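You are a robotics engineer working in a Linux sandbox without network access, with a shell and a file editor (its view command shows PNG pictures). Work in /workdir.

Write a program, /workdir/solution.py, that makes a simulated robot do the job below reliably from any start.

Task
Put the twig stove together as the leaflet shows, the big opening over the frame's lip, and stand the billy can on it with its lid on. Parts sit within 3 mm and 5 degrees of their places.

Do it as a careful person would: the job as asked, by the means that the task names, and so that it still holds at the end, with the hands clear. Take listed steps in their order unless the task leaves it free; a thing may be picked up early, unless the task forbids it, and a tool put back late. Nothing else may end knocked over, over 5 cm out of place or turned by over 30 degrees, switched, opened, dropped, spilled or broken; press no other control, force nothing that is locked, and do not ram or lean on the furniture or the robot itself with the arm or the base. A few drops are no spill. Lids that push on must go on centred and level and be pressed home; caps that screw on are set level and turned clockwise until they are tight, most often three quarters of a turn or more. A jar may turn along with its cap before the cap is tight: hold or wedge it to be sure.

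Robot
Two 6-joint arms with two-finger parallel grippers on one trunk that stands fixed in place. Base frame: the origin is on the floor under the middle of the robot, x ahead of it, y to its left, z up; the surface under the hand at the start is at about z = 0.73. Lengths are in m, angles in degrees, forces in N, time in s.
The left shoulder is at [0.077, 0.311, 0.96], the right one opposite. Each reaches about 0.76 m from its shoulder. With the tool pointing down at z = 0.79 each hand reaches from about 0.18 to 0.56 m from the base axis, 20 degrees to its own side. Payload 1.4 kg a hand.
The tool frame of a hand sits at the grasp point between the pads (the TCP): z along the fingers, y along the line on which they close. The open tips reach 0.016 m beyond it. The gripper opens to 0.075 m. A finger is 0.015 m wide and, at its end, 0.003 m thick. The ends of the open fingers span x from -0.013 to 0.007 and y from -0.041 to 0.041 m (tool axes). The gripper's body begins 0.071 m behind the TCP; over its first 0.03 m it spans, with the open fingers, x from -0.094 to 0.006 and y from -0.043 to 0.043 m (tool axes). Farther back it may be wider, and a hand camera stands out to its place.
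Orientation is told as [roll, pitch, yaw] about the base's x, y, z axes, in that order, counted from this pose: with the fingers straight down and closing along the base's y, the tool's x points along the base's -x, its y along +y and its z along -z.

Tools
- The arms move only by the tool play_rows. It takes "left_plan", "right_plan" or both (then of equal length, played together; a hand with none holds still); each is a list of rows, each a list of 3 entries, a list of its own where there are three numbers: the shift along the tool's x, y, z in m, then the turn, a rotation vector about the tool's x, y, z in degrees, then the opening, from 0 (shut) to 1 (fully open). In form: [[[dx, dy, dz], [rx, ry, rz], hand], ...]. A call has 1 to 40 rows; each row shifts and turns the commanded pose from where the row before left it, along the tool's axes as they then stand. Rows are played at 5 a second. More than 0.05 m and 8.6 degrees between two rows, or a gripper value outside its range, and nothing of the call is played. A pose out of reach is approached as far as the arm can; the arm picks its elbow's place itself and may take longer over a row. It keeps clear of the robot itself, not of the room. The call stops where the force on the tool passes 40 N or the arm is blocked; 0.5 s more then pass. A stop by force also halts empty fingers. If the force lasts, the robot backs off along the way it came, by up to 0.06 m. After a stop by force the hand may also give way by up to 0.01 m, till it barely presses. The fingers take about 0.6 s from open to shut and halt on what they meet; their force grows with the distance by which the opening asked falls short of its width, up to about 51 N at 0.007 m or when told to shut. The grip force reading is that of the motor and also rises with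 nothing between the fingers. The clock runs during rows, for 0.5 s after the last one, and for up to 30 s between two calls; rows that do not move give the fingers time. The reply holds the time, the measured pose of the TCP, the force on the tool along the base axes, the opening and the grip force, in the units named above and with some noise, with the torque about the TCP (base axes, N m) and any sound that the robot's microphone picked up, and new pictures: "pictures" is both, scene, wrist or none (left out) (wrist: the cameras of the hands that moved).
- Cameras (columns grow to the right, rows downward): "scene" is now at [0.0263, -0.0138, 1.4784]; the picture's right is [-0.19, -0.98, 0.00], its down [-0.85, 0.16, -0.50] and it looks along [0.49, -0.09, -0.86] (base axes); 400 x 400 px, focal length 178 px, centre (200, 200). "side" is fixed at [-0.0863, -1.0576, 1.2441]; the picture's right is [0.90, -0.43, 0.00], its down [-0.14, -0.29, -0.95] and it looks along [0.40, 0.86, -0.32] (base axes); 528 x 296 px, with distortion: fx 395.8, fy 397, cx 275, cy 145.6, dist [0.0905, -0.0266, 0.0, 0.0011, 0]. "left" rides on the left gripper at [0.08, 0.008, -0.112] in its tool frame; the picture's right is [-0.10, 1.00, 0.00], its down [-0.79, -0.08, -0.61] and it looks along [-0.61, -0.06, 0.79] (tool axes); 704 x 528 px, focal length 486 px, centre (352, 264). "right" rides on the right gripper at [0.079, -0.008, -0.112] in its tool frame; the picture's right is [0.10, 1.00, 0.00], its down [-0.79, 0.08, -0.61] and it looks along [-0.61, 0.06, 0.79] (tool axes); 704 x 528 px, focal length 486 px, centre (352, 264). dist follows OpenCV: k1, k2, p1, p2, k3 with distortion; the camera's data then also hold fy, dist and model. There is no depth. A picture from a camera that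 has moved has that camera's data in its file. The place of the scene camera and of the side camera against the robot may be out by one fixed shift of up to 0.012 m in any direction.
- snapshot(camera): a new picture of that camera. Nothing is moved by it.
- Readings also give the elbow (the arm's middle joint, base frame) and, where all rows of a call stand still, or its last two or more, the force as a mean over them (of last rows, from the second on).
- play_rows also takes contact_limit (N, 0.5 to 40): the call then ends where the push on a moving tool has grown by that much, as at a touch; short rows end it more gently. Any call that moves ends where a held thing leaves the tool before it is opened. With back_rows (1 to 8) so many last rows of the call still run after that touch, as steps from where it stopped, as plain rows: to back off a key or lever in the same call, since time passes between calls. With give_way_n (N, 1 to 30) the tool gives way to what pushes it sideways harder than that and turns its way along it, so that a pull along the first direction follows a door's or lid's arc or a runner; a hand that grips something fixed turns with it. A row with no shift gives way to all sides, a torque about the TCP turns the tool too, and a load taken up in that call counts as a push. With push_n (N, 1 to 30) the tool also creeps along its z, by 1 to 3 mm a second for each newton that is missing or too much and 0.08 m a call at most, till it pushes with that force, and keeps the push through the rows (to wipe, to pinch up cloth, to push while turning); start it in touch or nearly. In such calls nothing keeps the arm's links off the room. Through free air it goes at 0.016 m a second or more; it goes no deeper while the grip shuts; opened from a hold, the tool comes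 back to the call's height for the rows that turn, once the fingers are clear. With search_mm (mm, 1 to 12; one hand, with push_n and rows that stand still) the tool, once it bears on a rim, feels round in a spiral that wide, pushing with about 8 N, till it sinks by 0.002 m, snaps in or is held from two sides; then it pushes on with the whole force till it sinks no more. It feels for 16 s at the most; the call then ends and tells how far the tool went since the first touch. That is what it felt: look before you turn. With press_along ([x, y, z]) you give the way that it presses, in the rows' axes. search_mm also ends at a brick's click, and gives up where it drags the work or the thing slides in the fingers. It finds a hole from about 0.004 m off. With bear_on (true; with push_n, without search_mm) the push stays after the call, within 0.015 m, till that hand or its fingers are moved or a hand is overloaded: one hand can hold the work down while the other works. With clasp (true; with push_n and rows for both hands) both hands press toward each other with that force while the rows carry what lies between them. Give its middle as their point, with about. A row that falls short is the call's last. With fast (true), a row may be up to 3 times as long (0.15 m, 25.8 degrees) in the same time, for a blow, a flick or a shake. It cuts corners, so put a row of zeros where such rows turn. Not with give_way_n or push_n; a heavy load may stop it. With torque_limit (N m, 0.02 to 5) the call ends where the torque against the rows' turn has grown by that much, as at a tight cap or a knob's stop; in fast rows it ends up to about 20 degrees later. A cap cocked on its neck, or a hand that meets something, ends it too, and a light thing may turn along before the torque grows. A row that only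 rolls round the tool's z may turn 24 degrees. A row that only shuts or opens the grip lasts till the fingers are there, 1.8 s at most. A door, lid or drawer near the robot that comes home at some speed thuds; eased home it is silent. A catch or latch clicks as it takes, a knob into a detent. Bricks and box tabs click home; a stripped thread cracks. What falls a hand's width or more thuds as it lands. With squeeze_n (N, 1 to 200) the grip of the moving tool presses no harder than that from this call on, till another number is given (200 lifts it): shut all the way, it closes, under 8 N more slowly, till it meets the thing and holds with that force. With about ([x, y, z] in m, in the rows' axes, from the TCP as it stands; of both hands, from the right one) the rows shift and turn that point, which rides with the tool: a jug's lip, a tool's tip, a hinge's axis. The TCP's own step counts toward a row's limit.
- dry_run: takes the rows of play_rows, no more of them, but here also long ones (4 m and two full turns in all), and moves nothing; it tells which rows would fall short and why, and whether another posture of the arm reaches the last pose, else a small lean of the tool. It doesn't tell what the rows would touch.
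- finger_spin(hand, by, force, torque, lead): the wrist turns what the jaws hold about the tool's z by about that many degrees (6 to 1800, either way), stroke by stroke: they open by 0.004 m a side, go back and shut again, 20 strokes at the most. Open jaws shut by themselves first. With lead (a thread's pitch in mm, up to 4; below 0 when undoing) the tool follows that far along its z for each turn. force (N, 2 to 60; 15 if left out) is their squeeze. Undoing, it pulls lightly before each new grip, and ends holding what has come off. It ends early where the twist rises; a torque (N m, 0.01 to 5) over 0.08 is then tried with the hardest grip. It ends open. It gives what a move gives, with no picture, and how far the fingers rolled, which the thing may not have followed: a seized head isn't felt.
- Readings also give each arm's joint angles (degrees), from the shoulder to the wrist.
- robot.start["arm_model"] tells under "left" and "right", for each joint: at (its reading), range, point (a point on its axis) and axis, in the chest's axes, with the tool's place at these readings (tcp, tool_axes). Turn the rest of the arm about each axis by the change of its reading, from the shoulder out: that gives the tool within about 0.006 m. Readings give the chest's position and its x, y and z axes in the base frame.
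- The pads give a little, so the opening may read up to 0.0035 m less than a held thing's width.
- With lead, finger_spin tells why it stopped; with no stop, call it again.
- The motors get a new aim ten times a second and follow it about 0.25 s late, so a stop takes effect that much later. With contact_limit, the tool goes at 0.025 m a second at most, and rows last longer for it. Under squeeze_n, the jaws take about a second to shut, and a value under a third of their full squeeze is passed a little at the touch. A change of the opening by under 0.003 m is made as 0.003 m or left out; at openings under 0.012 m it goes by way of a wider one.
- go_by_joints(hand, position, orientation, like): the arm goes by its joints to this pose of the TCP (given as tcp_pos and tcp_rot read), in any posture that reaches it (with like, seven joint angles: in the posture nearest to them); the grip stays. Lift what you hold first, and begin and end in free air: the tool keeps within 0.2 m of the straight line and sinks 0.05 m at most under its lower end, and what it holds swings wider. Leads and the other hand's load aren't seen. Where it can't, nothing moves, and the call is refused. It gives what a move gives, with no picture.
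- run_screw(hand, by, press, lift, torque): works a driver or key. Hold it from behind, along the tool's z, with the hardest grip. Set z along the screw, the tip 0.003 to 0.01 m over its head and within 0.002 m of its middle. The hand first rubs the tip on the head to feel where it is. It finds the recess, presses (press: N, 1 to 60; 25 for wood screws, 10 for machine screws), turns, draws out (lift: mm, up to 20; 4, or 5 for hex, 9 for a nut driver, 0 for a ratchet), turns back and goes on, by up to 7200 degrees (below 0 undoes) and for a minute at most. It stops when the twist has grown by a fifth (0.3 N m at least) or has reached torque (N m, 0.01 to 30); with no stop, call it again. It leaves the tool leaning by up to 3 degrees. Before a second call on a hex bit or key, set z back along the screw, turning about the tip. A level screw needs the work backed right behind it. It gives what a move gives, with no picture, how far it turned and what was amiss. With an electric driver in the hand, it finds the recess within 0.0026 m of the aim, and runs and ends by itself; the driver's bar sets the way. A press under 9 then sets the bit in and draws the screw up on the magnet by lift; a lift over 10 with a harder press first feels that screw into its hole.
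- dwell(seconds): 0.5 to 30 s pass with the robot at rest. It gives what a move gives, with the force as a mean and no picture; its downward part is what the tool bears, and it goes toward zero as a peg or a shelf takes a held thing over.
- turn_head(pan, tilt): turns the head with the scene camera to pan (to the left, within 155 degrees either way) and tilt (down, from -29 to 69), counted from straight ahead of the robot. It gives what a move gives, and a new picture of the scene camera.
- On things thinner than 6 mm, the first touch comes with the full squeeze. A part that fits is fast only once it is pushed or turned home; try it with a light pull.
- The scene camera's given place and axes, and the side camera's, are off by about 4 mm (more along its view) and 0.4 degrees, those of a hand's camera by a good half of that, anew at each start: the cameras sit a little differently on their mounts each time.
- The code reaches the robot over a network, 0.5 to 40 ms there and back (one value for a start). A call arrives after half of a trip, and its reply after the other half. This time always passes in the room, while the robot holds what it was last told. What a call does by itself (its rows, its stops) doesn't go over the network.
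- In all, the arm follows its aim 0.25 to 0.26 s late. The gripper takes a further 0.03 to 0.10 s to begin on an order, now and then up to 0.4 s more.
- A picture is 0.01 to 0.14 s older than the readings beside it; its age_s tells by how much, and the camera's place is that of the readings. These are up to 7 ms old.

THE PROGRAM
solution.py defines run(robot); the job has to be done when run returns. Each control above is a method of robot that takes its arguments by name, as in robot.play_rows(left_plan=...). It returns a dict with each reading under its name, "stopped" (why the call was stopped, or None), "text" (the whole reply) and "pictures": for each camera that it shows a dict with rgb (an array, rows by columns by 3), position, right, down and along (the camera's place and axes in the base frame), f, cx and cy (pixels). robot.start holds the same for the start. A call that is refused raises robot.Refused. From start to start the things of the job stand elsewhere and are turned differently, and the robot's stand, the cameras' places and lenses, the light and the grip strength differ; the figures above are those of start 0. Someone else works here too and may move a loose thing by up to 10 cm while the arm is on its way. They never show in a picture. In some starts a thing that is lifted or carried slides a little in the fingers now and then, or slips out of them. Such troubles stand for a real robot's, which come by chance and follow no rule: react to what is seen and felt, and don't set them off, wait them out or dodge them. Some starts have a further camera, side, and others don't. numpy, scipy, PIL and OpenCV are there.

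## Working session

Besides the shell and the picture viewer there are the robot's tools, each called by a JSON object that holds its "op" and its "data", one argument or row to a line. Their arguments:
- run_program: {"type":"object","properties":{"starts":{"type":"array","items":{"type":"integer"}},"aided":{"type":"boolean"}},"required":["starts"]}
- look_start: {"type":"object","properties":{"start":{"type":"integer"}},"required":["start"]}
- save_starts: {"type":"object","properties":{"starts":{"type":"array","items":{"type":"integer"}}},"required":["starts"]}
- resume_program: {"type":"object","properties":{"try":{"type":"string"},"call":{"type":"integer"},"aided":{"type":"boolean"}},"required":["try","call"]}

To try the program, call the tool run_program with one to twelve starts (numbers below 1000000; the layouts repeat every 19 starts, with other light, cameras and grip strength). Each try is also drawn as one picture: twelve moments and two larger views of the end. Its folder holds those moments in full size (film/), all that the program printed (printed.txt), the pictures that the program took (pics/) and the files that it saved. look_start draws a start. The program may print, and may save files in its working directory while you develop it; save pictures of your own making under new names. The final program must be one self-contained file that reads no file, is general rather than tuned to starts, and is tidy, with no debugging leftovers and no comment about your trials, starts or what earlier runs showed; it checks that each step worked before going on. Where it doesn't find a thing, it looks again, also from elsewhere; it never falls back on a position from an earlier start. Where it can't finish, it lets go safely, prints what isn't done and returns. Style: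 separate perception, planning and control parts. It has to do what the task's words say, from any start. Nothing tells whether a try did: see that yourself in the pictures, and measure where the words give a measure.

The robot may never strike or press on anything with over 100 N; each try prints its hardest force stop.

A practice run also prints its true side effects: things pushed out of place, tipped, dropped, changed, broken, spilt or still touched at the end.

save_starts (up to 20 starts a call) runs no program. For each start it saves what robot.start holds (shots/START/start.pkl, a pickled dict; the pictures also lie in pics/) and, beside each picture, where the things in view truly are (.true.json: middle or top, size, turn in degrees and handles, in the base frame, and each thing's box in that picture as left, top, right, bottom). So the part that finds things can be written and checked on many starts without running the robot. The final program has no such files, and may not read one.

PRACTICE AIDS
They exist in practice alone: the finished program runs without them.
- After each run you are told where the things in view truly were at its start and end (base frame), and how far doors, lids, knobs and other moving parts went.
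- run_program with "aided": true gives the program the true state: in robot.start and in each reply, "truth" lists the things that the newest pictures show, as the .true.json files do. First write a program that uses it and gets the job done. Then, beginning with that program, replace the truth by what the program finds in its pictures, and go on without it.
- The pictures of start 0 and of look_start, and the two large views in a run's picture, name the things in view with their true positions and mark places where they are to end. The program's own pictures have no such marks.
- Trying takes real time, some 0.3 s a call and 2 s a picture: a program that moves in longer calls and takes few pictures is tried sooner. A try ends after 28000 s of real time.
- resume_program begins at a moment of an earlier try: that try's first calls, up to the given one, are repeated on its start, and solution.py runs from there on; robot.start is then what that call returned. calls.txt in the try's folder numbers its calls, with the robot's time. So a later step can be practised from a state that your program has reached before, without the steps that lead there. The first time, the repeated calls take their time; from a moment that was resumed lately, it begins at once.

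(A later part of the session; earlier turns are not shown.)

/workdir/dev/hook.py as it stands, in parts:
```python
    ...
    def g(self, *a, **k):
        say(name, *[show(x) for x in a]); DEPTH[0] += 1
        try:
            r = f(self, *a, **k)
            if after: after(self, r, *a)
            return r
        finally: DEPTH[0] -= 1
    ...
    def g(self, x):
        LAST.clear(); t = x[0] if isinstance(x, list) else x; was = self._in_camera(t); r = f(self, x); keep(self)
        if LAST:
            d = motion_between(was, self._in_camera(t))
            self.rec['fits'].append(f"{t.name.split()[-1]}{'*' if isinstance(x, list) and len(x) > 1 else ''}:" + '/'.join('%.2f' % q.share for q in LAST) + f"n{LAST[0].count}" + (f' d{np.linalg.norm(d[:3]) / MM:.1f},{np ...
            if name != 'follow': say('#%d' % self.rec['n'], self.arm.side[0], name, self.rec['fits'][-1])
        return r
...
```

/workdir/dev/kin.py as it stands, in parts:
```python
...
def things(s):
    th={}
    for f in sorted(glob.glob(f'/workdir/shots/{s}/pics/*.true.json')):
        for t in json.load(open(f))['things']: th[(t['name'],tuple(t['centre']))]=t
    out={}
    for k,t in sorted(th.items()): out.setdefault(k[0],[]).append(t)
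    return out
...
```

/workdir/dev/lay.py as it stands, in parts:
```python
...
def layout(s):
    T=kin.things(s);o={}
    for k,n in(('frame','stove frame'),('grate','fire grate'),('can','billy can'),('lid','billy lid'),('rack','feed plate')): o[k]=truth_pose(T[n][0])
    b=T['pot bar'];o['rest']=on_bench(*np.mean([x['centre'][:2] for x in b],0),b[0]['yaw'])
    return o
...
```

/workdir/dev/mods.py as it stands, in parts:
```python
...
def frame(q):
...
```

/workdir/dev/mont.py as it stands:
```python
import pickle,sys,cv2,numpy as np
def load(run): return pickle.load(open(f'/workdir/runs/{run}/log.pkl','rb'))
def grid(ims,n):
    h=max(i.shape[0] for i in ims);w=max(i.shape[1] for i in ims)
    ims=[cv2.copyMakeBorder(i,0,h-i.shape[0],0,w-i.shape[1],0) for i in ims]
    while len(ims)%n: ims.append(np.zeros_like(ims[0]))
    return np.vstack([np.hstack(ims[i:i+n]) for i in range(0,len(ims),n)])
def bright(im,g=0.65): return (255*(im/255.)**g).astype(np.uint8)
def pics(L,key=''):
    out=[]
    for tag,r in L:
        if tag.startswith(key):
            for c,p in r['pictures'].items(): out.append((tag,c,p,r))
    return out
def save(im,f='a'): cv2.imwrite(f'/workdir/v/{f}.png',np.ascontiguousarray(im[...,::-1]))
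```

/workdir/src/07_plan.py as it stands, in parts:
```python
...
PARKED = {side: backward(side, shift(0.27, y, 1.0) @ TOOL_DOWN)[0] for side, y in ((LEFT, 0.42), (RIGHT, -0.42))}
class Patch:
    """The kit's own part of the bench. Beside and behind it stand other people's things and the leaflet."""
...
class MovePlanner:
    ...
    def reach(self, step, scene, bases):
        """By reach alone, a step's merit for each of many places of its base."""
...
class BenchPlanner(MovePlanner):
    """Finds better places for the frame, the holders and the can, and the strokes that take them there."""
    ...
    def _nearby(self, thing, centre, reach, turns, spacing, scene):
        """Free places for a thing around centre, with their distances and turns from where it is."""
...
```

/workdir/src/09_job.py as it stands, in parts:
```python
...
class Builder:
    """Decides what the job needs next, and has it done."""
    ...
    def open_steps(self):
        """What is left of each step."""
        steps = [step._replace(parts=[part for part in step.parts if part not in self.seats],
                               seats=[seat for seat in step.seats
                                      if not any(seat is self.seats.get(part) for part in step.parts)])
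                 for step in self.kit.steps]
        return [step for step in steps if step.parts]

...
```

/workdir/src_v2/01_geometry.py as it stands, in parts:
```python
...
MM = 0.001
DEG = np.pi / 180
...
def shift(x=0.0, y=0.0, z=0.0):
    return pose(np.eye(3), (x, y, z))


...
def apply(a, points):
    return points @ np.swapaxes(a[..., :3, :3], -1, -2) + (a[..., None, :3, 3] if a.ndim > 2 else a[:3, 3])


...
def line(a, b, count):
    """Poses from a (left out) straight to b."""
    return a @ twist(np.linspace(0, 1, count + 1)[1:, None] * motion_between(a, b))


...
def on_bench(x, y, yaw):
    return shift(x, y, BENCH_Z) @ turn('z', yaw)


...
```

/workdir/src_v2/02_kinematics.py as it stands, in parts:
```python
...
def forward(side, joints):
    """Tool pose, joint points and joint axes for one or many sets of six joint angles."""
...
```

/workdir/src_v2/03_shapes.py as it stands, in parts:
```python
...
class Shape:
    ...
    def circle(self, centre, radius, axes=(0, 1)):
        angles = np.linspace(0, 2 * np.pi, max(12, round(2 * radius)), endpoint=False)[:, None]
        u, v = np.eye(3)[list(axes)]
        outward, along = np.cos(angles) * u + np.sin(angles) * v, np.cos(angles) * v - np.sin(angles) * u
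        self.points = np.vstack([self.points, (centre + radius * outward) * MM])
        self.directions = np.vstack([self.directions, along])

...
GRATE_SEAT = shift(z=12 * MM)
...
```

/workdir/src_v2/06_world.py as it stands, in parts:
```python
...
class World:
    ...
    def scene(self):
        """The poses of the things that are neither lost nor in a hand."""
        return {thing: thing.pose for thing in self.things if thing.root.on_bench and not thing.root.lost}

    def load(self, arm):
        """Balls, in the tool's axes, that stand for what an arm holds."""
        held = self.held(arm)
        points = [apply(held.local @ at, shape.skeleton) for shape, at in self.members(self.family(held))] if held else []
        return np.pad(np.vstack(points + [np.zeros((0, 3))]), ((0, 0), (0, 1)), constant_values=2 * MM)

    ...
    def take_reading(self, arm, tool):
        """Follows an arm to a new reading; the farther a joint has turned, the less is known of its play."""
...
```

```bash
cd /workdir; sed -n '/836  place right billy/,/ 963  inspect/p' runs/019_start2/printed.txt | grep -v "#" | cut -c1-200; sed -n '/968  place right billy/,/1077  inspect/p' runs/019_start1/printed.txt | grep -v "#" | cut -c1-200;  sed -n '/161  place right grate/,/ 310  pick/p' runs/019_start15/printed.txt | grep -v "#" | cut -c1-200
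```

```text
 836  place right billy can  at[  0.   0. 128.]
 836   hover right tilt51 12.0 0.0
 860   = err [ 8.8 -7.1 22.5] [-1.4 -1.9 -0.2] TRUE [ 5.9 -7.3 22. ] yaw -14 tilt 2 [0, 0]
 860   align right billy can frame at[  0.   0. 128.] 0.0
 863    settle 2 moves -> 1.2
 870    = err [ 1.3 -1.8  7. ] [-0.4 -0.  -0. ] TRUE [-1.3 -2.7  7. ] yaw -14 tilt 0 [0, 0]
 875    settle 5 moves -> 0.7
 875   sink from [-0.4  0.2  2.3] to 3:
 875   seat right billy can  at[  0.   0. 128.]
 877    sink from [-0.4  0.2  2.3] to 0: 0.6,-0.1,0.4/1.7 -1.0,2.5,1.4/4.4
 883    = err [0.9 3.2 1. ] [ 0.4  0.4 -0.2] TRUE [-0.3  2.2  0. ] yaw -14 tilt 1 [0, 0]
 886    settle 2 moves -> 0.5
 887    sink from [0.2 0.4 3.9] to 0: -1.0,2.8,2.0/3.3
 894    = err [0.9 3.1 0.5] [0.6 0.5 0.4] TRUE [-0.4  1.9  1. ] yaw -13 tilt 1 [0, 5]
 901    settle 6 moves -> 1.6
 902    sink from [0.2 1.5 5.9] to 0: -1.3,4.0,1.4/2.6
 908    = err [1.2 5.  1.2] [ 0.9  0.7 -0.4] TRUE [-0.1  3.2  1. ] yaw -14 tilt 2 [0, 0]
 910    sink from [1.2 5.  1.2] to 0: -1.1,0.5,1.3/2.6
 915    = err [1.8 1.6 0.9] [0.4 0.6 0.1] TRUE [0.5 1.  0. ] yaw -14 tilt 1 [0, 8]
 923    settle 6 moves -> 1.4
 925    sink from [ 0.1 -1.5  4.1] to 0: -1.3,3.1,4.1/5.4
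 931    = err [-1.9  3.9  2.3] [ 0.7  3.1 -3.2] TRUE [-2.3  2.3  1. ] yaw -13 tilt 3 [0, 3]
 934    sink from [-1.9  3.9  2.3] to 0: -0.4,-1.3,2.1/3.4
 940    = err [ 1.9 -1.4  0.1] [-0.2  0.2 -0.2] TRUE [-0.2 -2.3  0. ] yaw -10 tilt 0 [0, 13]
 948    settle 6 moves -> 1.6
 949    sink from [-0.3  1.4  6.3] to 0: -0.0,0.5,2.8/4.1
 955    = err [1.1 0.6 0.6] [-0.   0.2  0.2] TRUE [-0.8 -0.2  1. ] yaw -10 tilt 0 [0, 13]
 958   bed True [1.1 0.6 0.1]
 963   = err [-0.1  0.2 -0.5] [-0.1  0.1  0.2] TRUE [-0.8 -0.2  0. ] yaw -10 tilt 0 [0, 13]
 963  inspect
 968  place right billy can  at[  0.   0. 128.]
 968   hover right tilt43 12.0 0.0
1003   = err [ -2.9 -10.2  29.3] [-0.8  0.2  0.9] TRUE [-1.7 -8.9 28. ] yaw 1 tilt 1 [0, 0]
1003   align right billy can frame at[  0.   0. 128.] 0.0
1008    settle 3 moves -> 2.2
1013    = err [-1.2  1.2 11.6] [ 0.5 -0.1 -0.1] TRUE [-0.1  1.6 10. ] yaw 0 tilt 1 [0, 0]
1022    settle 6 moves -> 1.2
1022   sink from [-0.2 -0.9  1.8] to 3:
1022   seat right billy can  at[  0.   0. 128.]
1024    sink from [-0.2 -0.9  1.8] to 0: 0.4,4.0,2.3/3.6
1029    = err [-0.7  1.6  1.9] [ 0.9 -0.1 -0.2] TRUE [0.5 2.4 1. ] yaw 0 tilt 1 [0, 7]
1031    sink from [-0.7  1.6  1.9] to 0: 0.4,-1.6,0.8/2.1
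1036    = err [-0.4 -2.3  1.1] [-0.  -0.2 -0. ] TRUE [ 0.2 -1.2  0. ] yaw 0 tilt 0 [0, 0]
1040    settle 3 moves -> 0.6
1041    sink from [ 0.1 -0.5  3.3] to 0: -0.2,1.3,1.7/3.0
1046    = err [-1.  -0.5  1.5] [ 0.5 -0.1  0. ] TRUE [0.1 0.2 0. ] yaw 0 tilt 1 [0, 0]
1050    sink from [-1.  -0.5  1.5] to 0: 0.4,-0.5,0.7/2.0 0.1,3.0,1.5/4.8
1054    = err [-0.5  2.   1.3] [ 0.6 -0.  -0. ] TRUE [0.5 2.4 0. ] yaw 0 tilt 1 [0, 13]
1056    sink from [-0.5  2.   1.3] to 0: 0.2,-0.9,0.8/2.1
1062    = err [-0.4 -1.9  1.3] [-0.2  0.1 -0. ] TRUE [ 0.2 -1.2  0. ] yaw 0 tilt 0 [0, 5]
1064    sink from [-0.4 -1.9  1.3] to 0: -0.1,-0.1,1.1/2.4
1070    = err [-0.5 -0.7  1.1] [ 0.  -0.1  0. ] TRUE [ 0.9 -0.4  0. ] yaw 0 tilt 0 [0, 1]
1073   bed True [-0.5 -0.7  0.2]
1077   = err [ 0.4 -0.4  0.1] [-0.1 -0.4  0.1] TRUE [0.1 0.2 0. ] yaw 0 tilt 0 [0, 0]
1077  inspect
 161  place right grate  at[ 0.  0. 12.]
 161   hover right tilt36 100.0 0.0
 192   = err [-165.   487.2  225.7] [ 33.2  -8.8 -28.5] TRUE [-170.7  477.4  221.2] yaw -30 tilt 34 
 192   align right grate frame at[ 0.  0. 12.] 88.0
 207    settle 3 moves -> 2.9
 210    = err [-8.4 -4.6 84.3] [-3.8  1.7 -0.8] TRUE [-7.7 -4.1 84.2] yaw -1 tilt 4 
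 214    settle 3 moves -> 2.0
 218    = err [  6.4  -1.1 100.7] [-0.6 -0.3  0.9] TRUE [  6.3  -1.5 100.2] yaw 1 tilt 0 
 220    settle 1 moves -> 0.8
 224    = err [  1.5  -0.1 100.3] [-0.   0.1  0.1] TRUE [  1.5   0.  100.2] yaw 0 tilt 0 
 228    settle 5 moves -> 0.4
 230   sink from [ 0.2 -0.1 92.9] to 80: 0.2,3.4,81.7/-6.1 1.0,-0.4,85.2/0.3 -1.1,-0.8,79.0/-0.9
 230   seat right grate  at[ 0.  0. 12.]
 234    sink from [-1.1 -0.8 79. ] to 0: 1.6,1.8,50.2/-8.7 -0.9,0.5,39.6/0.7 0.3,-0.1,18.5/-0.5 -0.7,1.1,-0.2/0.6
 238    = err [-1.   1.   1.3] [-0.3 -0.1 -0.1] TRUE [-1.1  1.5  0.2] yaw 0 tilt 0 
 243    sink from [-1.   1.   1.3] to 0: 0.3,0.4,0.8/2.1 -0.8,0.4,0.3/3.7 -0.3,-2.4,0.3/5.2 0.3,-2.6,-0.1/6.4
 247    = err [-1.1 -1.8  1.4] [-0.4  0.  -0. ] TRUE [-1.7 -1.6  0.2] yaw 0 tilt 0 
 251    sink from [-1.1 -1.8  1.4] to 0: -1.2,-2.4,1.0/2.3 -0.8,-2.6,1.0/4.6 -0.8,-2.7,1.0/6.8 -0.8,-2.5,0.8/8.9
 255    = err [-1.  -1.9  1.2] [-0.4  0.  -0. ] TRUE [-1.7 -1.6  0.2] yaw 0 tilt 0 
 260    sink from [-1.  -1.9  1.2] to 0: -1.3,-2.5,1.5/2.8 -1.2,-2.6,1.3/5.4 -0.3,-1.3,0.7/7.4 0.2,-1.2,1.0/9.6
 263    = err [ 0.3 -0.4  1.4] [-0.1  0.   0. ] TRUE [ 0.1 -0.4  0.2] yaw 0 tilt 0 
 268    sink from [ 0.3 -0.4  1.4] to 0: -0.0,0.8,1.3/2.6 0.1,0.8,1.2/5.2 0.1,0.8,1.0/7.5 0.2,-1.9,0.6/9.4
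 272    = err [ 0.7 -1.   1.1] [-0.3  0.   0.1] TRUE [ 1.  -0.8  0.2] yaw 0 tilt 0 
 276   bed True [ 0.5 -0.7  0.2]
 280   = err [ 1.5 -0.9  0.6] [-0.2  0.   0.1] TRUE [1.5 0.  0.2] yaw 0 tilt 0 
Trying again: the grate is not seated.
 310  pick right grate tilt36
```

```bash
cd /workdir/dev; cat > m4.py <<'E'
from lib import *
L,M=mont.load(sys.argv[1]);a,b=int(sys.argv[2]),int(sys.argv[3])
np.set_printoptions(precision=2,suppress=True,linewidth=220,formatter={'float':lambda x:'%5.2f'%x})
for m in M:
    if a<=m['pic']<=b and m['held']:
        print(m['pic'],m['n'],'T' if m['touching'] else ' ','want',(m['aim']-m['q0'])[:5]/DEG,'dc',(m['c1']-m['c0'])[:5]/DEG,'dq',(m['q1']-m['q0'])[:5]/DEG,'lag',(m['c1']-m['q1'])[:5]/DEG)
E
grep -A30 "836  place right billy" ../runs/019_start2/printed.txt | grep "#" | cut -c1-20 | head -3; python3 m4.py 019_start2 110 128
```

```text
 857   #102 l frame*
 860   #103 r can:0.
 867    #104 l frame
111 1 T want [ 0.40  0.41 -0.68  1.48 -0.34] dc [ 0.19  0.55 -1.53  1.94 -0.43] dq [ 0.47  0.28 -0.90  1.55 -0.28] lag [ 0.14  0.48 -1.04  0.27  0.34]
113 1   want [ 0.46  0.34 -1.65  1.49 -0.62] dc [ 0.18  0.34 -1.95  1.86 -0.43] dq [ 0.46  0.93 -2.37  2.65 -0.44] lag [ 0.16 -0.15 -0.68 -0.59  0.17]
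113 1   want [ 0.00 -0.58  0.74 -1.13 -0.19] dc [-0.12 -1.81  1.24 -1.33 -0.15] dq [-0.07 -0.23  0.33 -0.63 -0.27] lag [ 0.11 -1.73  0.23 -1.28  0.29]
113 1   want [ 0.07 -0.34  0.40 -0.49  0.09] dc [ 0.11 -0.27  0.18 -0.22  0.35] dq [ 0.07 -0.43  0.63 -0.56 -0.00] lag [ 0.15 -1.57 -0.22 -0.94  0.65]
113 1   want [ 0.00  0.09 -0.22  0.07  0.09] dc [-0.06  1.18 -1.00  0.62  0.07] dq [-0.04  0.16 -1.12  0.99  0.01] lag [ 0.14 -0.56 -0.09 -1.32  0.71]
113 1   want [ 0.04 -0.07  0.90 -0.91  0.08] dc [ 0.06 -0.79  1.31 -0.99  0.04] dq [ 0.01 -0.09  0.99 -1.38  0.08] lag [ 0.19 -1.26  0.23 -0.93  0.67]
113 1   want [ 0.03  0.02 -0.08  0.48 -0.00] dc [ 0.02  0.45 -0.73  1.06 -0.10] dq [ 0.07  0.02 -0.19  0.88 -0.01] lag [ 0.14 -0.83 -0.31 -0.76  0.58]
113 1 T want [-0.04  0.02  1.29 -1.59  0.01] dc [-0.09  0.01  1.93 -2.21  0.02] dq [-0.01 -0.09  0.55 -1.55  0.01] lag [ 0.06 -0.73  1.07 -1.41  0.60]
115 2 T want [ 0.63  4.63 -9.37  9.86 -1.93] dc [ 0.49  5.28 -11.20 11.36 -1.89] dq [ 0.73  3.97 -8.75  9.67 -2.01] lag [ 0.11  0.49 -1.40  0.18  0.48]
117 1   want [ 0.22  0.70 -2.20  1.35 -0.23] dc [-0.08  0.75 -2.20  1.72 -0.01] dq [ 0.24  1.27 -3.07  2.49 -0.12] lag [ 0.11 -0.08 -0.66 -0.63  0.35]
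117 1   want [-0.02 -0.55  0.88 -1.10 -0.11] dc [-0.15 -1.78  1.31 -1.31 -0.04] dq [-0.04 -0.23  0.36 -0.73 -0.26] lag [-0.00 -1.63  0.28 -1.21  0.56]
117 1   want [ 0.02 -0.32  0.52 -0.37  0.14] dc [ 0.04 -0.25  0.24 -0.16  0.41] dq [ 0.01  0.02 -0.02  0.13  0.03] lag [ 0.03 -1.91  0.54 -1.51  0.94]
117 1   want [ 0.01 -0.34  0.55 -0.50  0.11] dc [ 0.01 -0.27  0.25 -0.23  0.05] dq [-0.06 -0.80  1.38 -1.15 -0.03] lag [ 0.10 -1.38 -0.59 -0.58  1.02]
117 1   want [ 0.07  0.47 -0.83  0.67  0.14] dc [ 0.11  1.75 -1.27  1.14  0.15] dq [ 0.14  0.06 -0.38  0.88  0.03] lag [ 0.07  0.31 -1.49 -0.31  1.14]
117 1   want [-0.06  0.41 -0.45 -0.20  0.11] dc [-0.16  0.33 -0.20 -0.93  0.05] dq [-0.11  0.37 -0.77 -0.19  0.18] lag [ 0.02  0.27 -0.92 -1.05  1.01]
117 2 T want [ 0.04 -0.15  1.89 -1.39 -0.07] dc [ 0.12 -1.51  2.62 -1.39 -0.27] dq [ 0.03 -0.10  0.93 -0.59 -0.05] lag [ 0.12 -1.14  0.77 -1.84  0.80]
```

```bash
cd /workdir/dev; cat lay.py; cat > p1.py <<'E'
from fake import *
class R: start=pickle.load(open('/workdir/shots/0/start.pkl','rb'))
def builder(s,frame=None):
    o=layout(s);B=Builder(R);K=B.kit
    for k,t in dict(frame=K.frame,can=K.can,lid=K.lid,rack=K.rack,rest=K.rest,grate=K.things[5]).items(): t.local=t.home=o[k];t.lost=False
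    for a in B.world.arms: B.world.take_reading(a,forward(a.side,PARKED[a.side]).tool)
    B.pilot.patch=Patch([apply(t.pose,t.shape.skeleton)[:,:2] for t in K.things[:6]],min(t['centre'][1] for t in kin.things(s)['flower head'])-.04)
    B.planner=BenchPlanner(B.world,B.pilot.patch);return B
def px(p): p=np.atleast_2d(p);return np.column_stack([(0.45-p[:,1])*1400,(0.8-p[:,0])*1400]).astype(int)
def draw(B):
    im=np.full((800,1260,3),255,np.uint8)
    for t,p in B.world.scene().items():
        for u in px(apply(p,t.shape.points)): cv2.circle(im,tuple(map(int,u)),1,(90,90,90),-1)
    return im
if __name__=='__main__':
    B=builder(15);K=B.kit;g=K.things[5];K.frame.local=on_bench(.586,-.053,-61)@shift(0,.018);g.parent,g.local=K.frame,GRATE_SEAT;B.seats[g]=GRATE_SEAT
    P=B.planner;sc=B.world.scene();steps=B.open_steps();im=draw(B);t0=time.time()
    places,d,tn=P._nearby(K.frame,sc[K.frame],.3,np.arange(-180,180,10),12*MM,sc);print(len(places),time.time()-t0)
    m=np.full(len(places),16.)
    for st in steps[:3]: m=np.minimum(m,P.reach(st,sc,places));print(time.time()-t0)
    for p,mm in sorted(zip(places,m),key=lambda a:a[1]):
        u=px(p[:2,3])[0];v=px(apply(p,np.array([0,-.006,0]))[:2])[0];cv2.line(im,tuple(map(int,u)),tuple(map(int,v)),(0,160,0) if mm>7 else (255,170,0) if mm>1.5 else (255,0,0),1)
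    mont.save(im)
E
OMP_NUM_THREADS=1 python3 p1.py
```

```text
from lib import *
import kin
def layout(s):
    T=kin.things(s);o={}
    for k,n in(('frame','stove frame'),('grate','fire grate'),('can','billy can'),('lid','billy lid'),('rack','feed plate')): o[k]=truth_pose(T[n][0])
    b=T['pot bar'];o['rest']=on_bench(*np.mean([x['centre'][:2] for x in b],0),b[0]['yaw'])
    return o
SH=dict(frame=FRAME,grate=GRATE,can=CAN,lid=LID,rack=RACK,rest=REST)
2312 31.39988088607788
31.912998914718628
32.09728717803955
32.22045302391052
```

View /workdir/v/a.png

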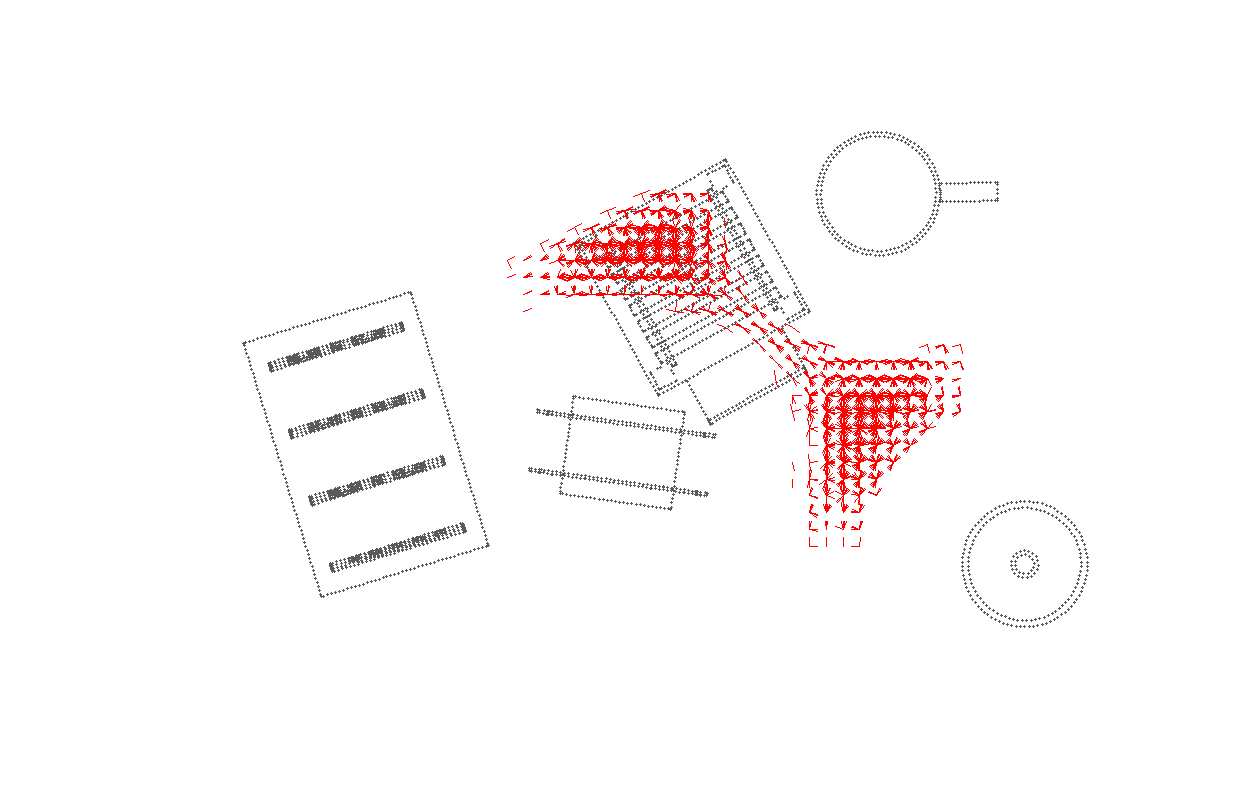

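```bash
cd /workdir; ls; wc -l src/*; ls dev runs | head -100; cat build.sh
```

```text
__pycache__
build.sh
dev
pics
runs
shots
solution.py
src
src_v1
src_v2
start0
tab.py
v
   117 src/01_geometry.py
   114 src/02_kinematics.py
   191 src/03_shapes.py
   182 src/04_vision.py
    55 src/05_survey.py
   316 src/06_world.py
   433 src/07_plan.py
   231 src/08_control.py
   512 src/09_job.py
  2151 total
dev:
base0.py
bl.py
bt.py
c1.py
cal.py
dry.py
e1.py
e2.py
e3.py
e4.py
e5.py
e6.py
e7.py
ed.py
f1.py
fake.py
hook.py
id1.py
id1s.py
id2.py
id2s.py
kin.py
kin0.py
kin_inc.py
l1.py
lay.py
lib.py
look_inc.py
m1.py
m2.py
m3.py
m4.py
mods.py
mont.py
p1.py
pt.py
rb.py
s.sh
show.py
t.py
t1.py
t2.py
t3.py
t4.py
t5.py
t6.py
t7.py
t8.py
u0.py
u1.py
u2.py
u3.py
u4.py
u5.py
u6.py
u7.py
vis0.py
w1.py
w2.py
w3.py
w4.py
w5.py
w6.py
w7.py
w8.py
w9.py
x1.py
z1.py
z2.py

runs:
002_start1
003_start0
004_start14
005_start14
006_start14
007_start14
008_start9
009_start19
009_start20
009_start21
009_start22
009_start23
009_start24
009_start25
009_start26
009_start27
009_start28
010_start29
010_start31
010_start32
010_start34
010_start35
010_start36
011_start8
012_start8
013_start8
014_start8
015_start8
#!/bin/sh
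cd /workdir; cat src/0*.py > solution.py; [ "$1" = final ] || cat dev/hook.py >> solution.py; python3 -c "import ast;ast.parse(open('solution.py').read())"
```

```bash
cd /workdir; cat src/01* src/02* src/03*
```

```text
"""Put the twig stove together and stand the billy can on it, lid on.

Perception  fits edge models of the parts to the hand cameras' pictures and keeps one Kalman filter
            over the places of all things and over the errors of both arms.
Planning    picks the building site, the grips, the views and collision-free paths.
Control     plays paths on the soft arms and trims them by their readings.
The job     takes the leaflet's steps in order and checks each one.

Poses are 4x4 matrices in metres. A small motion is a 6-vector: shift, then rotation vector.
"""
import copy
import functools
import itertools
from collections import Counter, namedtuple

import cv2
import numpy as np
from scipy.sparse.csgraph import dijkstra
from scipy.spatial import ConvexHull
from scipy.spatial.distance import cdist
from scipy.spatial.transform import Rotation

MM = 0.001
DEG = np.pi / 180
BENCH_Z = 0.73
LEFT, RIGHT = 'left', 'right'


class Failure(Exception):
    """A step that did not work."""


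# ======================================================================================================
# Geometry
# ======================================================================================================

def pose(rotation, position):
    result = np.eye(4)
    result[:3, :3], result[:3, 3] = rotation, position
    return result


def shift(x=0.0, y=0.0, z=0.0):
    return pose(np.eye(3), (x, y, z))


def turn(axis, degrees):
    return twist(np.eye(6)[3 + 'xyz'.index(axis)] * degrees * DEG)


def twist(motion):
    """The pose of a small motion, or the poses of many."""
    motion = np.asarray(motion, float)
    result = np.zeros(motion.shape[:-1] + (4, 4))
    result[..., :3, :3] = Rotation.from_rotvec(motion[..., 3:]).as_matrix()
    result[..., :3, 3], result[..., 3, 3] = motion[..., :3], 1
    return result


def motion_between(a, b):
    """The motion, in a's axes, that takes pose a to pose b."""
    step = inverse(a) @ b
    return np.r_[step[:3, 3], Rotation.from_matrix(step[:3, :3]).as_rotvec()]


def inverse(a):
    return pose(a[:3, :3].T, -a[:3, :3].T @ a[:3, 3])


def apply(a, points):
    return points @ np.swapaxes(a[..., :3, :3], -1, -2) + (a[..., None, :3, 3] if a.ndim > 2 else a[:3, 3])


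def adjoint(a):
    """Carries a small motion from a's axes to those that a is given in."""
    result = np.zeros((6, 6))
    result[:3, :3] = result[3:, 3:] = a[:3, :3]
    result[:3, 3:] = np.cross(a[:3, 3], a[:3, :3].T).T
    return result


def line(a, b, count):
    """Poses from a (left out) straight to b."""
    return a @ twist(np.linspace(0, 1, count + 1)[1:, None] * motion_between(a, b))


def gap(a, b):
    """How far apart two poses are, a turn counted by what it does 6 cm from the middle."""
    motion = motion_between(a, b)
    return np.hypot(np.linalg.norm(motion[:3]), 0.06 * np.linalg.norm(motion[3:]))


def raised(a, height):
    return shift(z=height) @ a


def on_bench(x, y, yaw):
    return shift(x, y, BENCH_Z) @ turn('z', yaw)


def yaw_of(a):
    return np.arctan2(a[1, 0], a[0, 0]) / DEG


def upright(a):
    """The pose on the bench that is nearest to a."""
    return on_bench(*a[:2, 3], yaw_of(a))


def tilt_of(a):
    return np.arccos(np.clip(a[2, 2], -1, 1)) / DEG


def spread(millimetres, degrees):
    """Covariance of a small motion from its standard deviations (one or three of each)."""
    return np.diag(np.r_[np.ones(3) * millimetres * MM, np.ones(3) * degrees * DEG] ** 2)


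# ======================================================================================================
# The arms' kinematics and shape
# ======================================================================================================

TOOL_DOWN = np.diag([-1.0, 1.0, -1.0, 1.0])
SHOULDER = {LEFT: np.array([0.06, 0.3, 0.96]), RIGHT: np.array([0.06, -0.3, 0.96])}
SHOULDER_LINK, UPPER_ARM, WRIST_LINK = 0.02, 0.264, 0.074
FOREARM, FOREARM_BEND = np.hypot(0.245, 0.06), np.arctan2(0.06, 0.245)
WRIST_TO_TCP = np.array([0.044, 0.0, 0.1663])
JOINT_LOW = np.array([-100, -40, 21, -88, -86, -118]) * DEG
JOINT_HIGH = np.array([100, 118, 165, 88, 86, 118]) * DEG
FULL_OPENING = 0.075
PAD_MIDDLE = 0.007                                   # ahead of the TCP

Chain = namedtuple('Chain', 'tool points axes')


def _rotations(axis, angles):
    i, j = (axis + 1) % 3, (axis + 2) % 3
    result = np.zeros(np.shape(angles) + (3, 3))
    result[..., axis, axis] = 1
    result[..., i, i] = result[..., j, j] = np.cos(angles)
    result[..., j, i], result[..., i, j] = np.sin(angles), -np.sin(angles)
    return result


def _turned(x, y, angle):
    cos, sin = np.cos(angle), np.sin(angle)
    return cos * x - sin * y, sin * x + cos * y


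def _span(elbow):
    return np.sqrt(UPPER_ARM ** 2 + FOREARM ** 2 + 2 * UPPER_ARM * FOREARM * np.cos(elbow - FOREARM_BEND))


def forward(side, joints):
    """Tool pose, joint points and joint axes for one or many sets of six joint angles."""
    swing, shoulder, elbow, pitch, bend, roll = np.moveaxis(joints, -1, 0)
    base = _rotations(2, swing)
    upper = base @ _rotations(1, shoulder)
    fore = base @ _rotations(1, shoulder + elbow - FOREARM_BEND)
    link = base @ _rotations(1, shoulder + elbow + pitch - np.pi)
    wrist = link @ _rotations(0, bend)
    points = [SHOULDER[side] + 0 * base[..., 0]]
    for step in (SHOULDER_LINK * base[..., 0], UPPER_ARM * upper[..., 2], FOREARM * fore[..., 2],
                 -WRIST_LINK * link[..., 2], 0):
        points.append(points[-1] + step)
    tool = np.zeros(np.shape(swing) + (4, 4))
    tool[..., :3, :3] = wrist @ _rotations(2, roll) @ TOOL_DOWN[:3, :3]
    tool[..., :3, 3], tool[..., 3, 3] = points[-1] + tool[..., :3, :3] @ WRIST_TO_TCP, 1
    axes = [base[..., 2], base[..., 1], base[..., 1], base[..., 1], link[..., 0], wrist[..., 2]]
    return Chain(tool, np.stack(points, -2), np.stack(axes, -2))


def backward(side, tool, offset=0.0):
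    """Joint angles for one or many tool poses, and their slack (below 0: out of reach).

    The slack is the least of the degrees left to the limits of joints that read offset too low, and of
    the stretch left in the arm, counted in steps of 1.5 mm.
    """
    wrist = tool[..., :3, 3] - tool[..., :3, :3] @ WRIST_TO_TCP - SHOULDER[side]
    swing = np.arctan2(wrist[..., 1], wrist[..., 0])
    (xx, xy), (zx, zy) = (_turned(tool[..., 0, k], tool[..., 1, k], -swing) for k in (0, 2))
    bend, lean = np.arcsin(np.clip(zy, -1, 1)), np.arctan2(-zx, -tool[..., 2, 2])
    xz, xx = _turned(tool[..., 2, 0], xx, -lean)
    roll = np.arctan2(-_turned(xy, xz, -bend)[0], -xx)
    out = np.hypot(wrist[..., 0], wrist[..., 1]) - SHOULDER_LINK + WRIST_LINK * np.sin(lean)
    up = wrist[..., 2] + WRIST_LINK * np.cos(lean)
    span = np.hypot(out, up)
    fold = np.arccos(np.clip((span ** 2 - UPPER_ARM ** 2 - FOREARM ** 2) / (2 * UPPER_ARM * FOREARM), -1, 1))
    shoulder = np.arctan2(out, up) - np.arctan2(FOREARM * np.sin(fold), UPPER_ARM + FOREARM * np.cos(fold))
    elbow = fold + FOREARM_BEND
    joints = np.stack([swing, shoulder, elbow, lean - shoulder - elbow + np.pi, bend, roll], -1)
    read = joints - offset
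    slack = np.minimum(read - JOINT_LOW, JOINT_HIGH - read).min(-1) / DEG
    stretch = _span(JOINT_LOW[2]) - _span(read[..., 2]) - np.maximum(span - UPPER_ARM - FOREARM, 0)
    return joints, np.minimum(slack, stretch / (1.5 * MM))


def jacobian(side, joints):
    """The tool's small motion, in base axes about the base's origin, for each joint's turn."""
    chain = forward(side, joints)
    return np.hstack([np.cross(chain.points, chain.axes), chain.axes]).T


def gravity_levers(side, joints):
    """The lever with which the arm's own weight turns each joint."""
    chain = forward(side, joints)
    hand = apply(chain.tool, np.array([[-0.04, 0.0, -0.12]]))
    forearm = chain.points[..., 2:4, :].mean(-2, keepdims=True)
    middles = hand + np.array([0, 0.4, 0.4, 0, 0, 0])[:, None] * (forearm - hand)
    return (np.cross(middles - chain.points, (0, 0, -1)) * chain.axes).sum(-1)


FINGER_BALLS = np.array([(0, 2, 12, 4), (-1, 3, 3, 6), (-3, 4, -8, 8), (-4, 5, -20, 10), (-3, 7, -35, 11),
                         (-20, 6, -33, 10), (-4, 9, -53, 13), (-28, 9, -51, 13), (-54, 8, -56, 12),
                         (-80, 8, -62, 12)]) * MM
HAND_BALLS = np.array([(x, y, -77, 19) for x in (-8, -44, -80) for y in (-30, 0, 30)]
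                      + [(-44, 0, z, 35) for z in (-105, -135, -166, -190)]
                      + [(88, 0, -123, 31), (50, 0, -123, 14), (10, 0, -123, 14)]) * MM


def arm_balls(side, joints, opening, load=()):
    """Centres and radii of balls that stand for an arm in one or many postures; load is in tool axes."""
    chain = forward(side, joints)
    finger = FINGER_BALLS + (0, opening * FULL_OPENING / 2, 0, 0)
    hand = np.vstack([finger, finger * (1, -1, 1, 1), HAND_BALLS, np.reshape(load, (-1, 4))])
    elbow, wrist, centre = (chain.points[..., k, :] for k in (2, 3, 4))
    links = [elbow + (wrist - elbow) * t for t in (0, 0.25, 0.5, 0.75, 1)]
    links.append(centre + 0.056 * chain.axes[..., 4, :])
    centres = np.concatenate([apply(chain.tool, hand[:, :3]), np.stack(links, -2)], -2)
    return centres, np.r_[hand[:, 3], 0.06, 0.05, 0.045, 0.045, 0.042, 0.04]


# ======================================================================================================
# The kit: shapes (in mm here, in m once built) and the places that the leaflet shows
# ======================================================================================================

Mark = namedtuple('Mark', 'shape turns rest')


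class Shape:
    """A thing's edges for the cameras, and its bulk for sight lines and clearance."""

    def __init__(self, symmetry=1, sheet=False):
        self.symmetry, self.sheet, self.mark = symmetry, sheet, None
        self.points, self.directions = np.zeros((0, 3)), np.zeros((0, 3))
        self.boxes, self.rounds = np.zeros((0, 3, 2)), []

    def edges(self, corners, closed=False):
        corners = np.array(list(corners) + list(corners[:1]) * closed, float) * MM
        for a, b in zip(corners, corners[1:]):
            length = np.linalg.norm(b - a)
            count = max(1, round(length / (3 * MM)))
            self.points = np.vstack([self.points, a + (b - a) * (np.arange(count)[:, None] + 0.5) / count])
            self.directions = np.vstack([self.directions, np.tile((b - a) / length, (count, 1))])

    def circle(self, centre, radius, axes=(0, 1)):
        angles = np.linspace(0, 2 * np.pi, max(12, round(2 * radius)), endpoint=False)[:, None]
        u, v = np.eye(3)[list(axes)]
        outward, along = np.cos(angles) * u + np.sin(angles) * v, np.cos(angles) * v - np.sin(angles) * u
        self.points = np.vstack([self.points, (centre + radius * outward) * MM])
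        self.directions = np.vstack([self.directions, along])

    def bulk(self, x, y, z):
        self.boxes = np.vstack([self.boxes, np.sort([[x, y, z]]) * MM])

    def box(self, x, y, z):
        self.bulk(x, y, z)
        plan = [(x[0], y[0]), (x[1], y[0]), (x[1], y[1]), (x[0], y[1])]
        for height in z:
            self.edges([(*corner, height) for corner in plan], closed=True)
        for corner in plan:
            self.edges([(*corner, height) for height in z])

    def cylinder(self, radius, z, hollow=False):
        self.rounds.append((radius * MM, z[0] * MM, z[1] * MM, hollow))
        for height in z:
            self.circle((0, 0, height), radius)

    def marked_box(self, x, y, z, turns):
        """Adds the one box that tells which of so many turns an otherwise regular thing has."""
        self.mark = Mark(Shape(), turns, copy.copy(self))
        self.mark.shape.box(x, y, z)
        self.box(x, y, z)

    def outline(self, eye):
        """Edge points and their directions, with the flanks of round parts as seen from eye."""
        points, directions = [self.points], [self.directions]
        for radius, low, high, _ in self.rounds:
            heights = np.arange(low + 3 * MM, high - 2 * MM, 2 * MM)[:, None]
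            half = np.arccos(radius / max(np.hypot(*eye[:2]), radius))
            for angle in np.arctan2(eye[1], eye[0]) + np.array([-half, half]):
                points.append(radius * np.array([np.cos(angle), np.sin(angle), 0]) + heights * (0, 0, 1))
                directions.append(0 * heights + (0, 0, 1))
        return np.vstack(points), np.vstack(directions)

    def edge_on(self, eye):
        """Whether eye sees too little of a sheet's face to tell its pose."""
        return self.sheet and abs(eye[1]) < 0.2 * np.linalg.norm(eye - self.points.mean(0))

    def hides(self, eye, points):
        """Which points the shape hides from eye."""
        rays = eye - points
        rays[abs(rays) < 1e-9] = 1e-9
        inside = 0.1 * MM
        low = (self.boxes[:, :, 0] + inside - points[:, None]) / rays[:, None]
        high = (self.boxes[:, :, 1] - inside - points[:, None]) / rays[:, None]
        enter, leave = np.minimum(low, high).max(2), np.maximum(low, high).min(2)
        hidden = ((enter < leave) & (leave > 0) & (enter < 1)).any(1)
        for radius, bottom, top, hollow in self.rounds:
            square = (rays[:, :2] ** 2).sum(1)
            middle = -(rays[:, :2] * points[:, :2]).sum(1) / square
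            reach = middle ** 2 - ((points[:, :2] ** 2).sum(1) - (radius - inside) ** 2) / square
            walls = middle + np.sqrt(np.maximum(reach, 0)) * [[-1], [1]]
            ends = np.sort(([[bottom + inside], [top - inside]] - points[:, 2]) / rays[:, 2], 0)
            if hollow:
                met = ((walls > np.maximum(ends[0], 0)) & (walls < np.minimum(ends[1], 1))).any(0)
            else:
                met = np.maximum(np.maximum(walls[0], ends[0]), 0) < np.minimum(np.minimum(walls[1], ends[1]), 1)
            hidden |= met & (reach > 0)
        return hidden

    def distance(self, points):
        """Distance of points from the bulk, below 0 inside it."""
        beyond = [np.maximum(box[:, 0] - points, points - box[:, 1]) for box in self.boxes]
        for radius, bottom, top, hollow in self.rounds:
            outside = np.hypot(points[..., 0], points[..., 1]) - radius
            beyond.append(np.stack([np.maximum(outside, -outside - 3 * MM) if hollow else outside,
                                    np.maximum(bottom - points[..., 2], points[..., 2] - top)], -1))
        return np.min([np.linalg.norm(np.maximum(b, 0), axis=-1) + np.minimum(b.max(-1), 0) for b in beyond], 0)

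    def skeleton(self):
        """Edge points that lie about 16 mm apart."""
        cells = np.round(self.points / (16 * MM))
        outer_first = np.argsort(-np.linalg.norm(self.points - self.points.mean(0), axis=1))
        return self.points[outer_first[np.unique(cells[outer_first], axis=0, return_index=True)[1]]]


def frame_shape():
    shape = Shape()
    shape.box((-62, 62), (-62, 62), (8, 12))
    for a, b in itertools.product((-1, 1), repeat=2):
        shape.bulk((45 * a, 59 * a), (45 * b, 59 * b), (12, 99))
        for x, y in ((59, 59), (59, 45), (45, 59), (45, 45), (45, 50.6), (45, 53.4), (50.6, 45), (53.4, 45)):
            shape.edges([(a * x, b * y, 14), (a * x, b * y, 96)])
        for z in (12, 100):
            shape.edges([(45 * a, 59 * b, z), (59 * a, 59 * b, z), (59 * a, 45 * b, z)])
    shape.marked_box((-39, 39), (-98, -95), (8, 19.5), turns=4)
    shape.bulk((-39, 39), (-98, -62), (8, 10))
    for x, z in itertools.product((-39, 39), (8, 10)):
        shape.edges([(x, -95, z), (x, -62, z)])
    return shape


def grate_shape():
    shape = Shape(symmetry=2)
    for y in range(-39, 40, 13):
        shape.box((-49, 49), (y - 4, y + 4), (15, 17.5))
    for x in (-41.5, 41.5):
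        shape.box((x - 1.5, x + 1.5), (-49, 49), (0, 15))
    shape.box((-3.1, 3.1), (-13, 13), (17.5, 37.6))
    return shape


def plate_shape(feed):
    shape = Shape(symmetry=2, sheet=True)
    notch = ((-4, 100), (-1.7, 97.5), (-1.7, 92), (1.7, 92), (1.7, 97.5), (4, 100))
    top = [] if feed else [(middle + x, z) for middle in (-24, 24) for x, z in notch]
    for y in (-1, 1):
        shape.edges([(x, y, z) for x, z in [(-49.5, 0), (-49.5, 100), *top, (49.5, 100), (49.5, 0)]], closed=True)
        for x, z in itertools.product(range(-32, 33, 16), (11,) if feed else (11, 78)):
            shape.circle((x, y, z), 3.7, axes=(0, 2))
        for a, b in [((-25, 30), (25, 30)), ((-25, 74), (25, 74)), ((-30, 35), (-30, 69)), ((30, 35), (30, 69))] * feed:
            shape.edges([(a[0], y, a[1]), (b[0], y, b[1])])
    shape.bulk((-49.5, 49.5), (-1, 1), (0, 100))
    return shape


def bar_shape():
    shape = Shape(symmetry=2, sheet=True)
    half = [(55, 0), (58, -6), (64, -6), (64, 24)]
    for y in (-1, 1):
        shape.edges([(x, y, z) for x, z in half + [(-x, z) for x, z in half[::-1]]], closed=True)
    shape.bulk((-64, 64), (-1, 1), (0, 24))
    return shape


def can_shape():
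    shape = Shape()
    shape.cylinder(44, (2, 68), hollow=True)
    for z in (3, 68):
        shape.circle((0, 0, z), 41.1)
    shape.marked_box((44, 84.8), (-6.5, 6.5), (46.5, 55.8), turns=24)
    return shape


def lid_shape():
    shape = Shape(symmetry=0)
    for radius, heights in ((40.2, (0.4, 7)), (44.75, (7.1, 9.8)), (6.8, (10, 18)), (9.7, (18, 29.6))):
        shape.cylinder(radius, heights)
    return shape


def block_shape(width, depth, height, symmetry):
    shape = Shape(symmetry)
    shape.box((-width / 2, width / 2), (-depth / 2, depth / 2), (0, height))
    return shape


FRAME, GRATE, BAR, CAN, LID = frame_shape(), grate_shape(), bar_shape(), can_shape(), lid_shape()
FEED_PLATE, VENT_PLATE = plate_shape(feed=True), plate_shape(feed=False)
RACK, REST = block_shape(124.8, 189.4, 22, symmetry=1), block_shape(80, 70, 15.6, symmetry=2)

RACK_SLOTS = [shift(0, y * MM, 6 * MM) @ turn('x', 2.4) for y in (-75, -25, 25, 75)]
REST_SLOTS = [shift(0, y * MM, 7.6 * MM) for y in (-21, 21)]

GRATE_SEAT = shift(z=12 * MM)
FEED_SEAT, *VENT_SEATS = (turn('z', angle) @ shift(0, -52 * MM, 12 * MM) for angle in (0, 90, 180, 270))
BAR_SEATS = [shift(0, y * MM, 104 * MM) for y in (-24, 24)]
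CAN_SEAT = shift(z=128 * MM)
LID_SEAT = shift(z=61 * MM)
```

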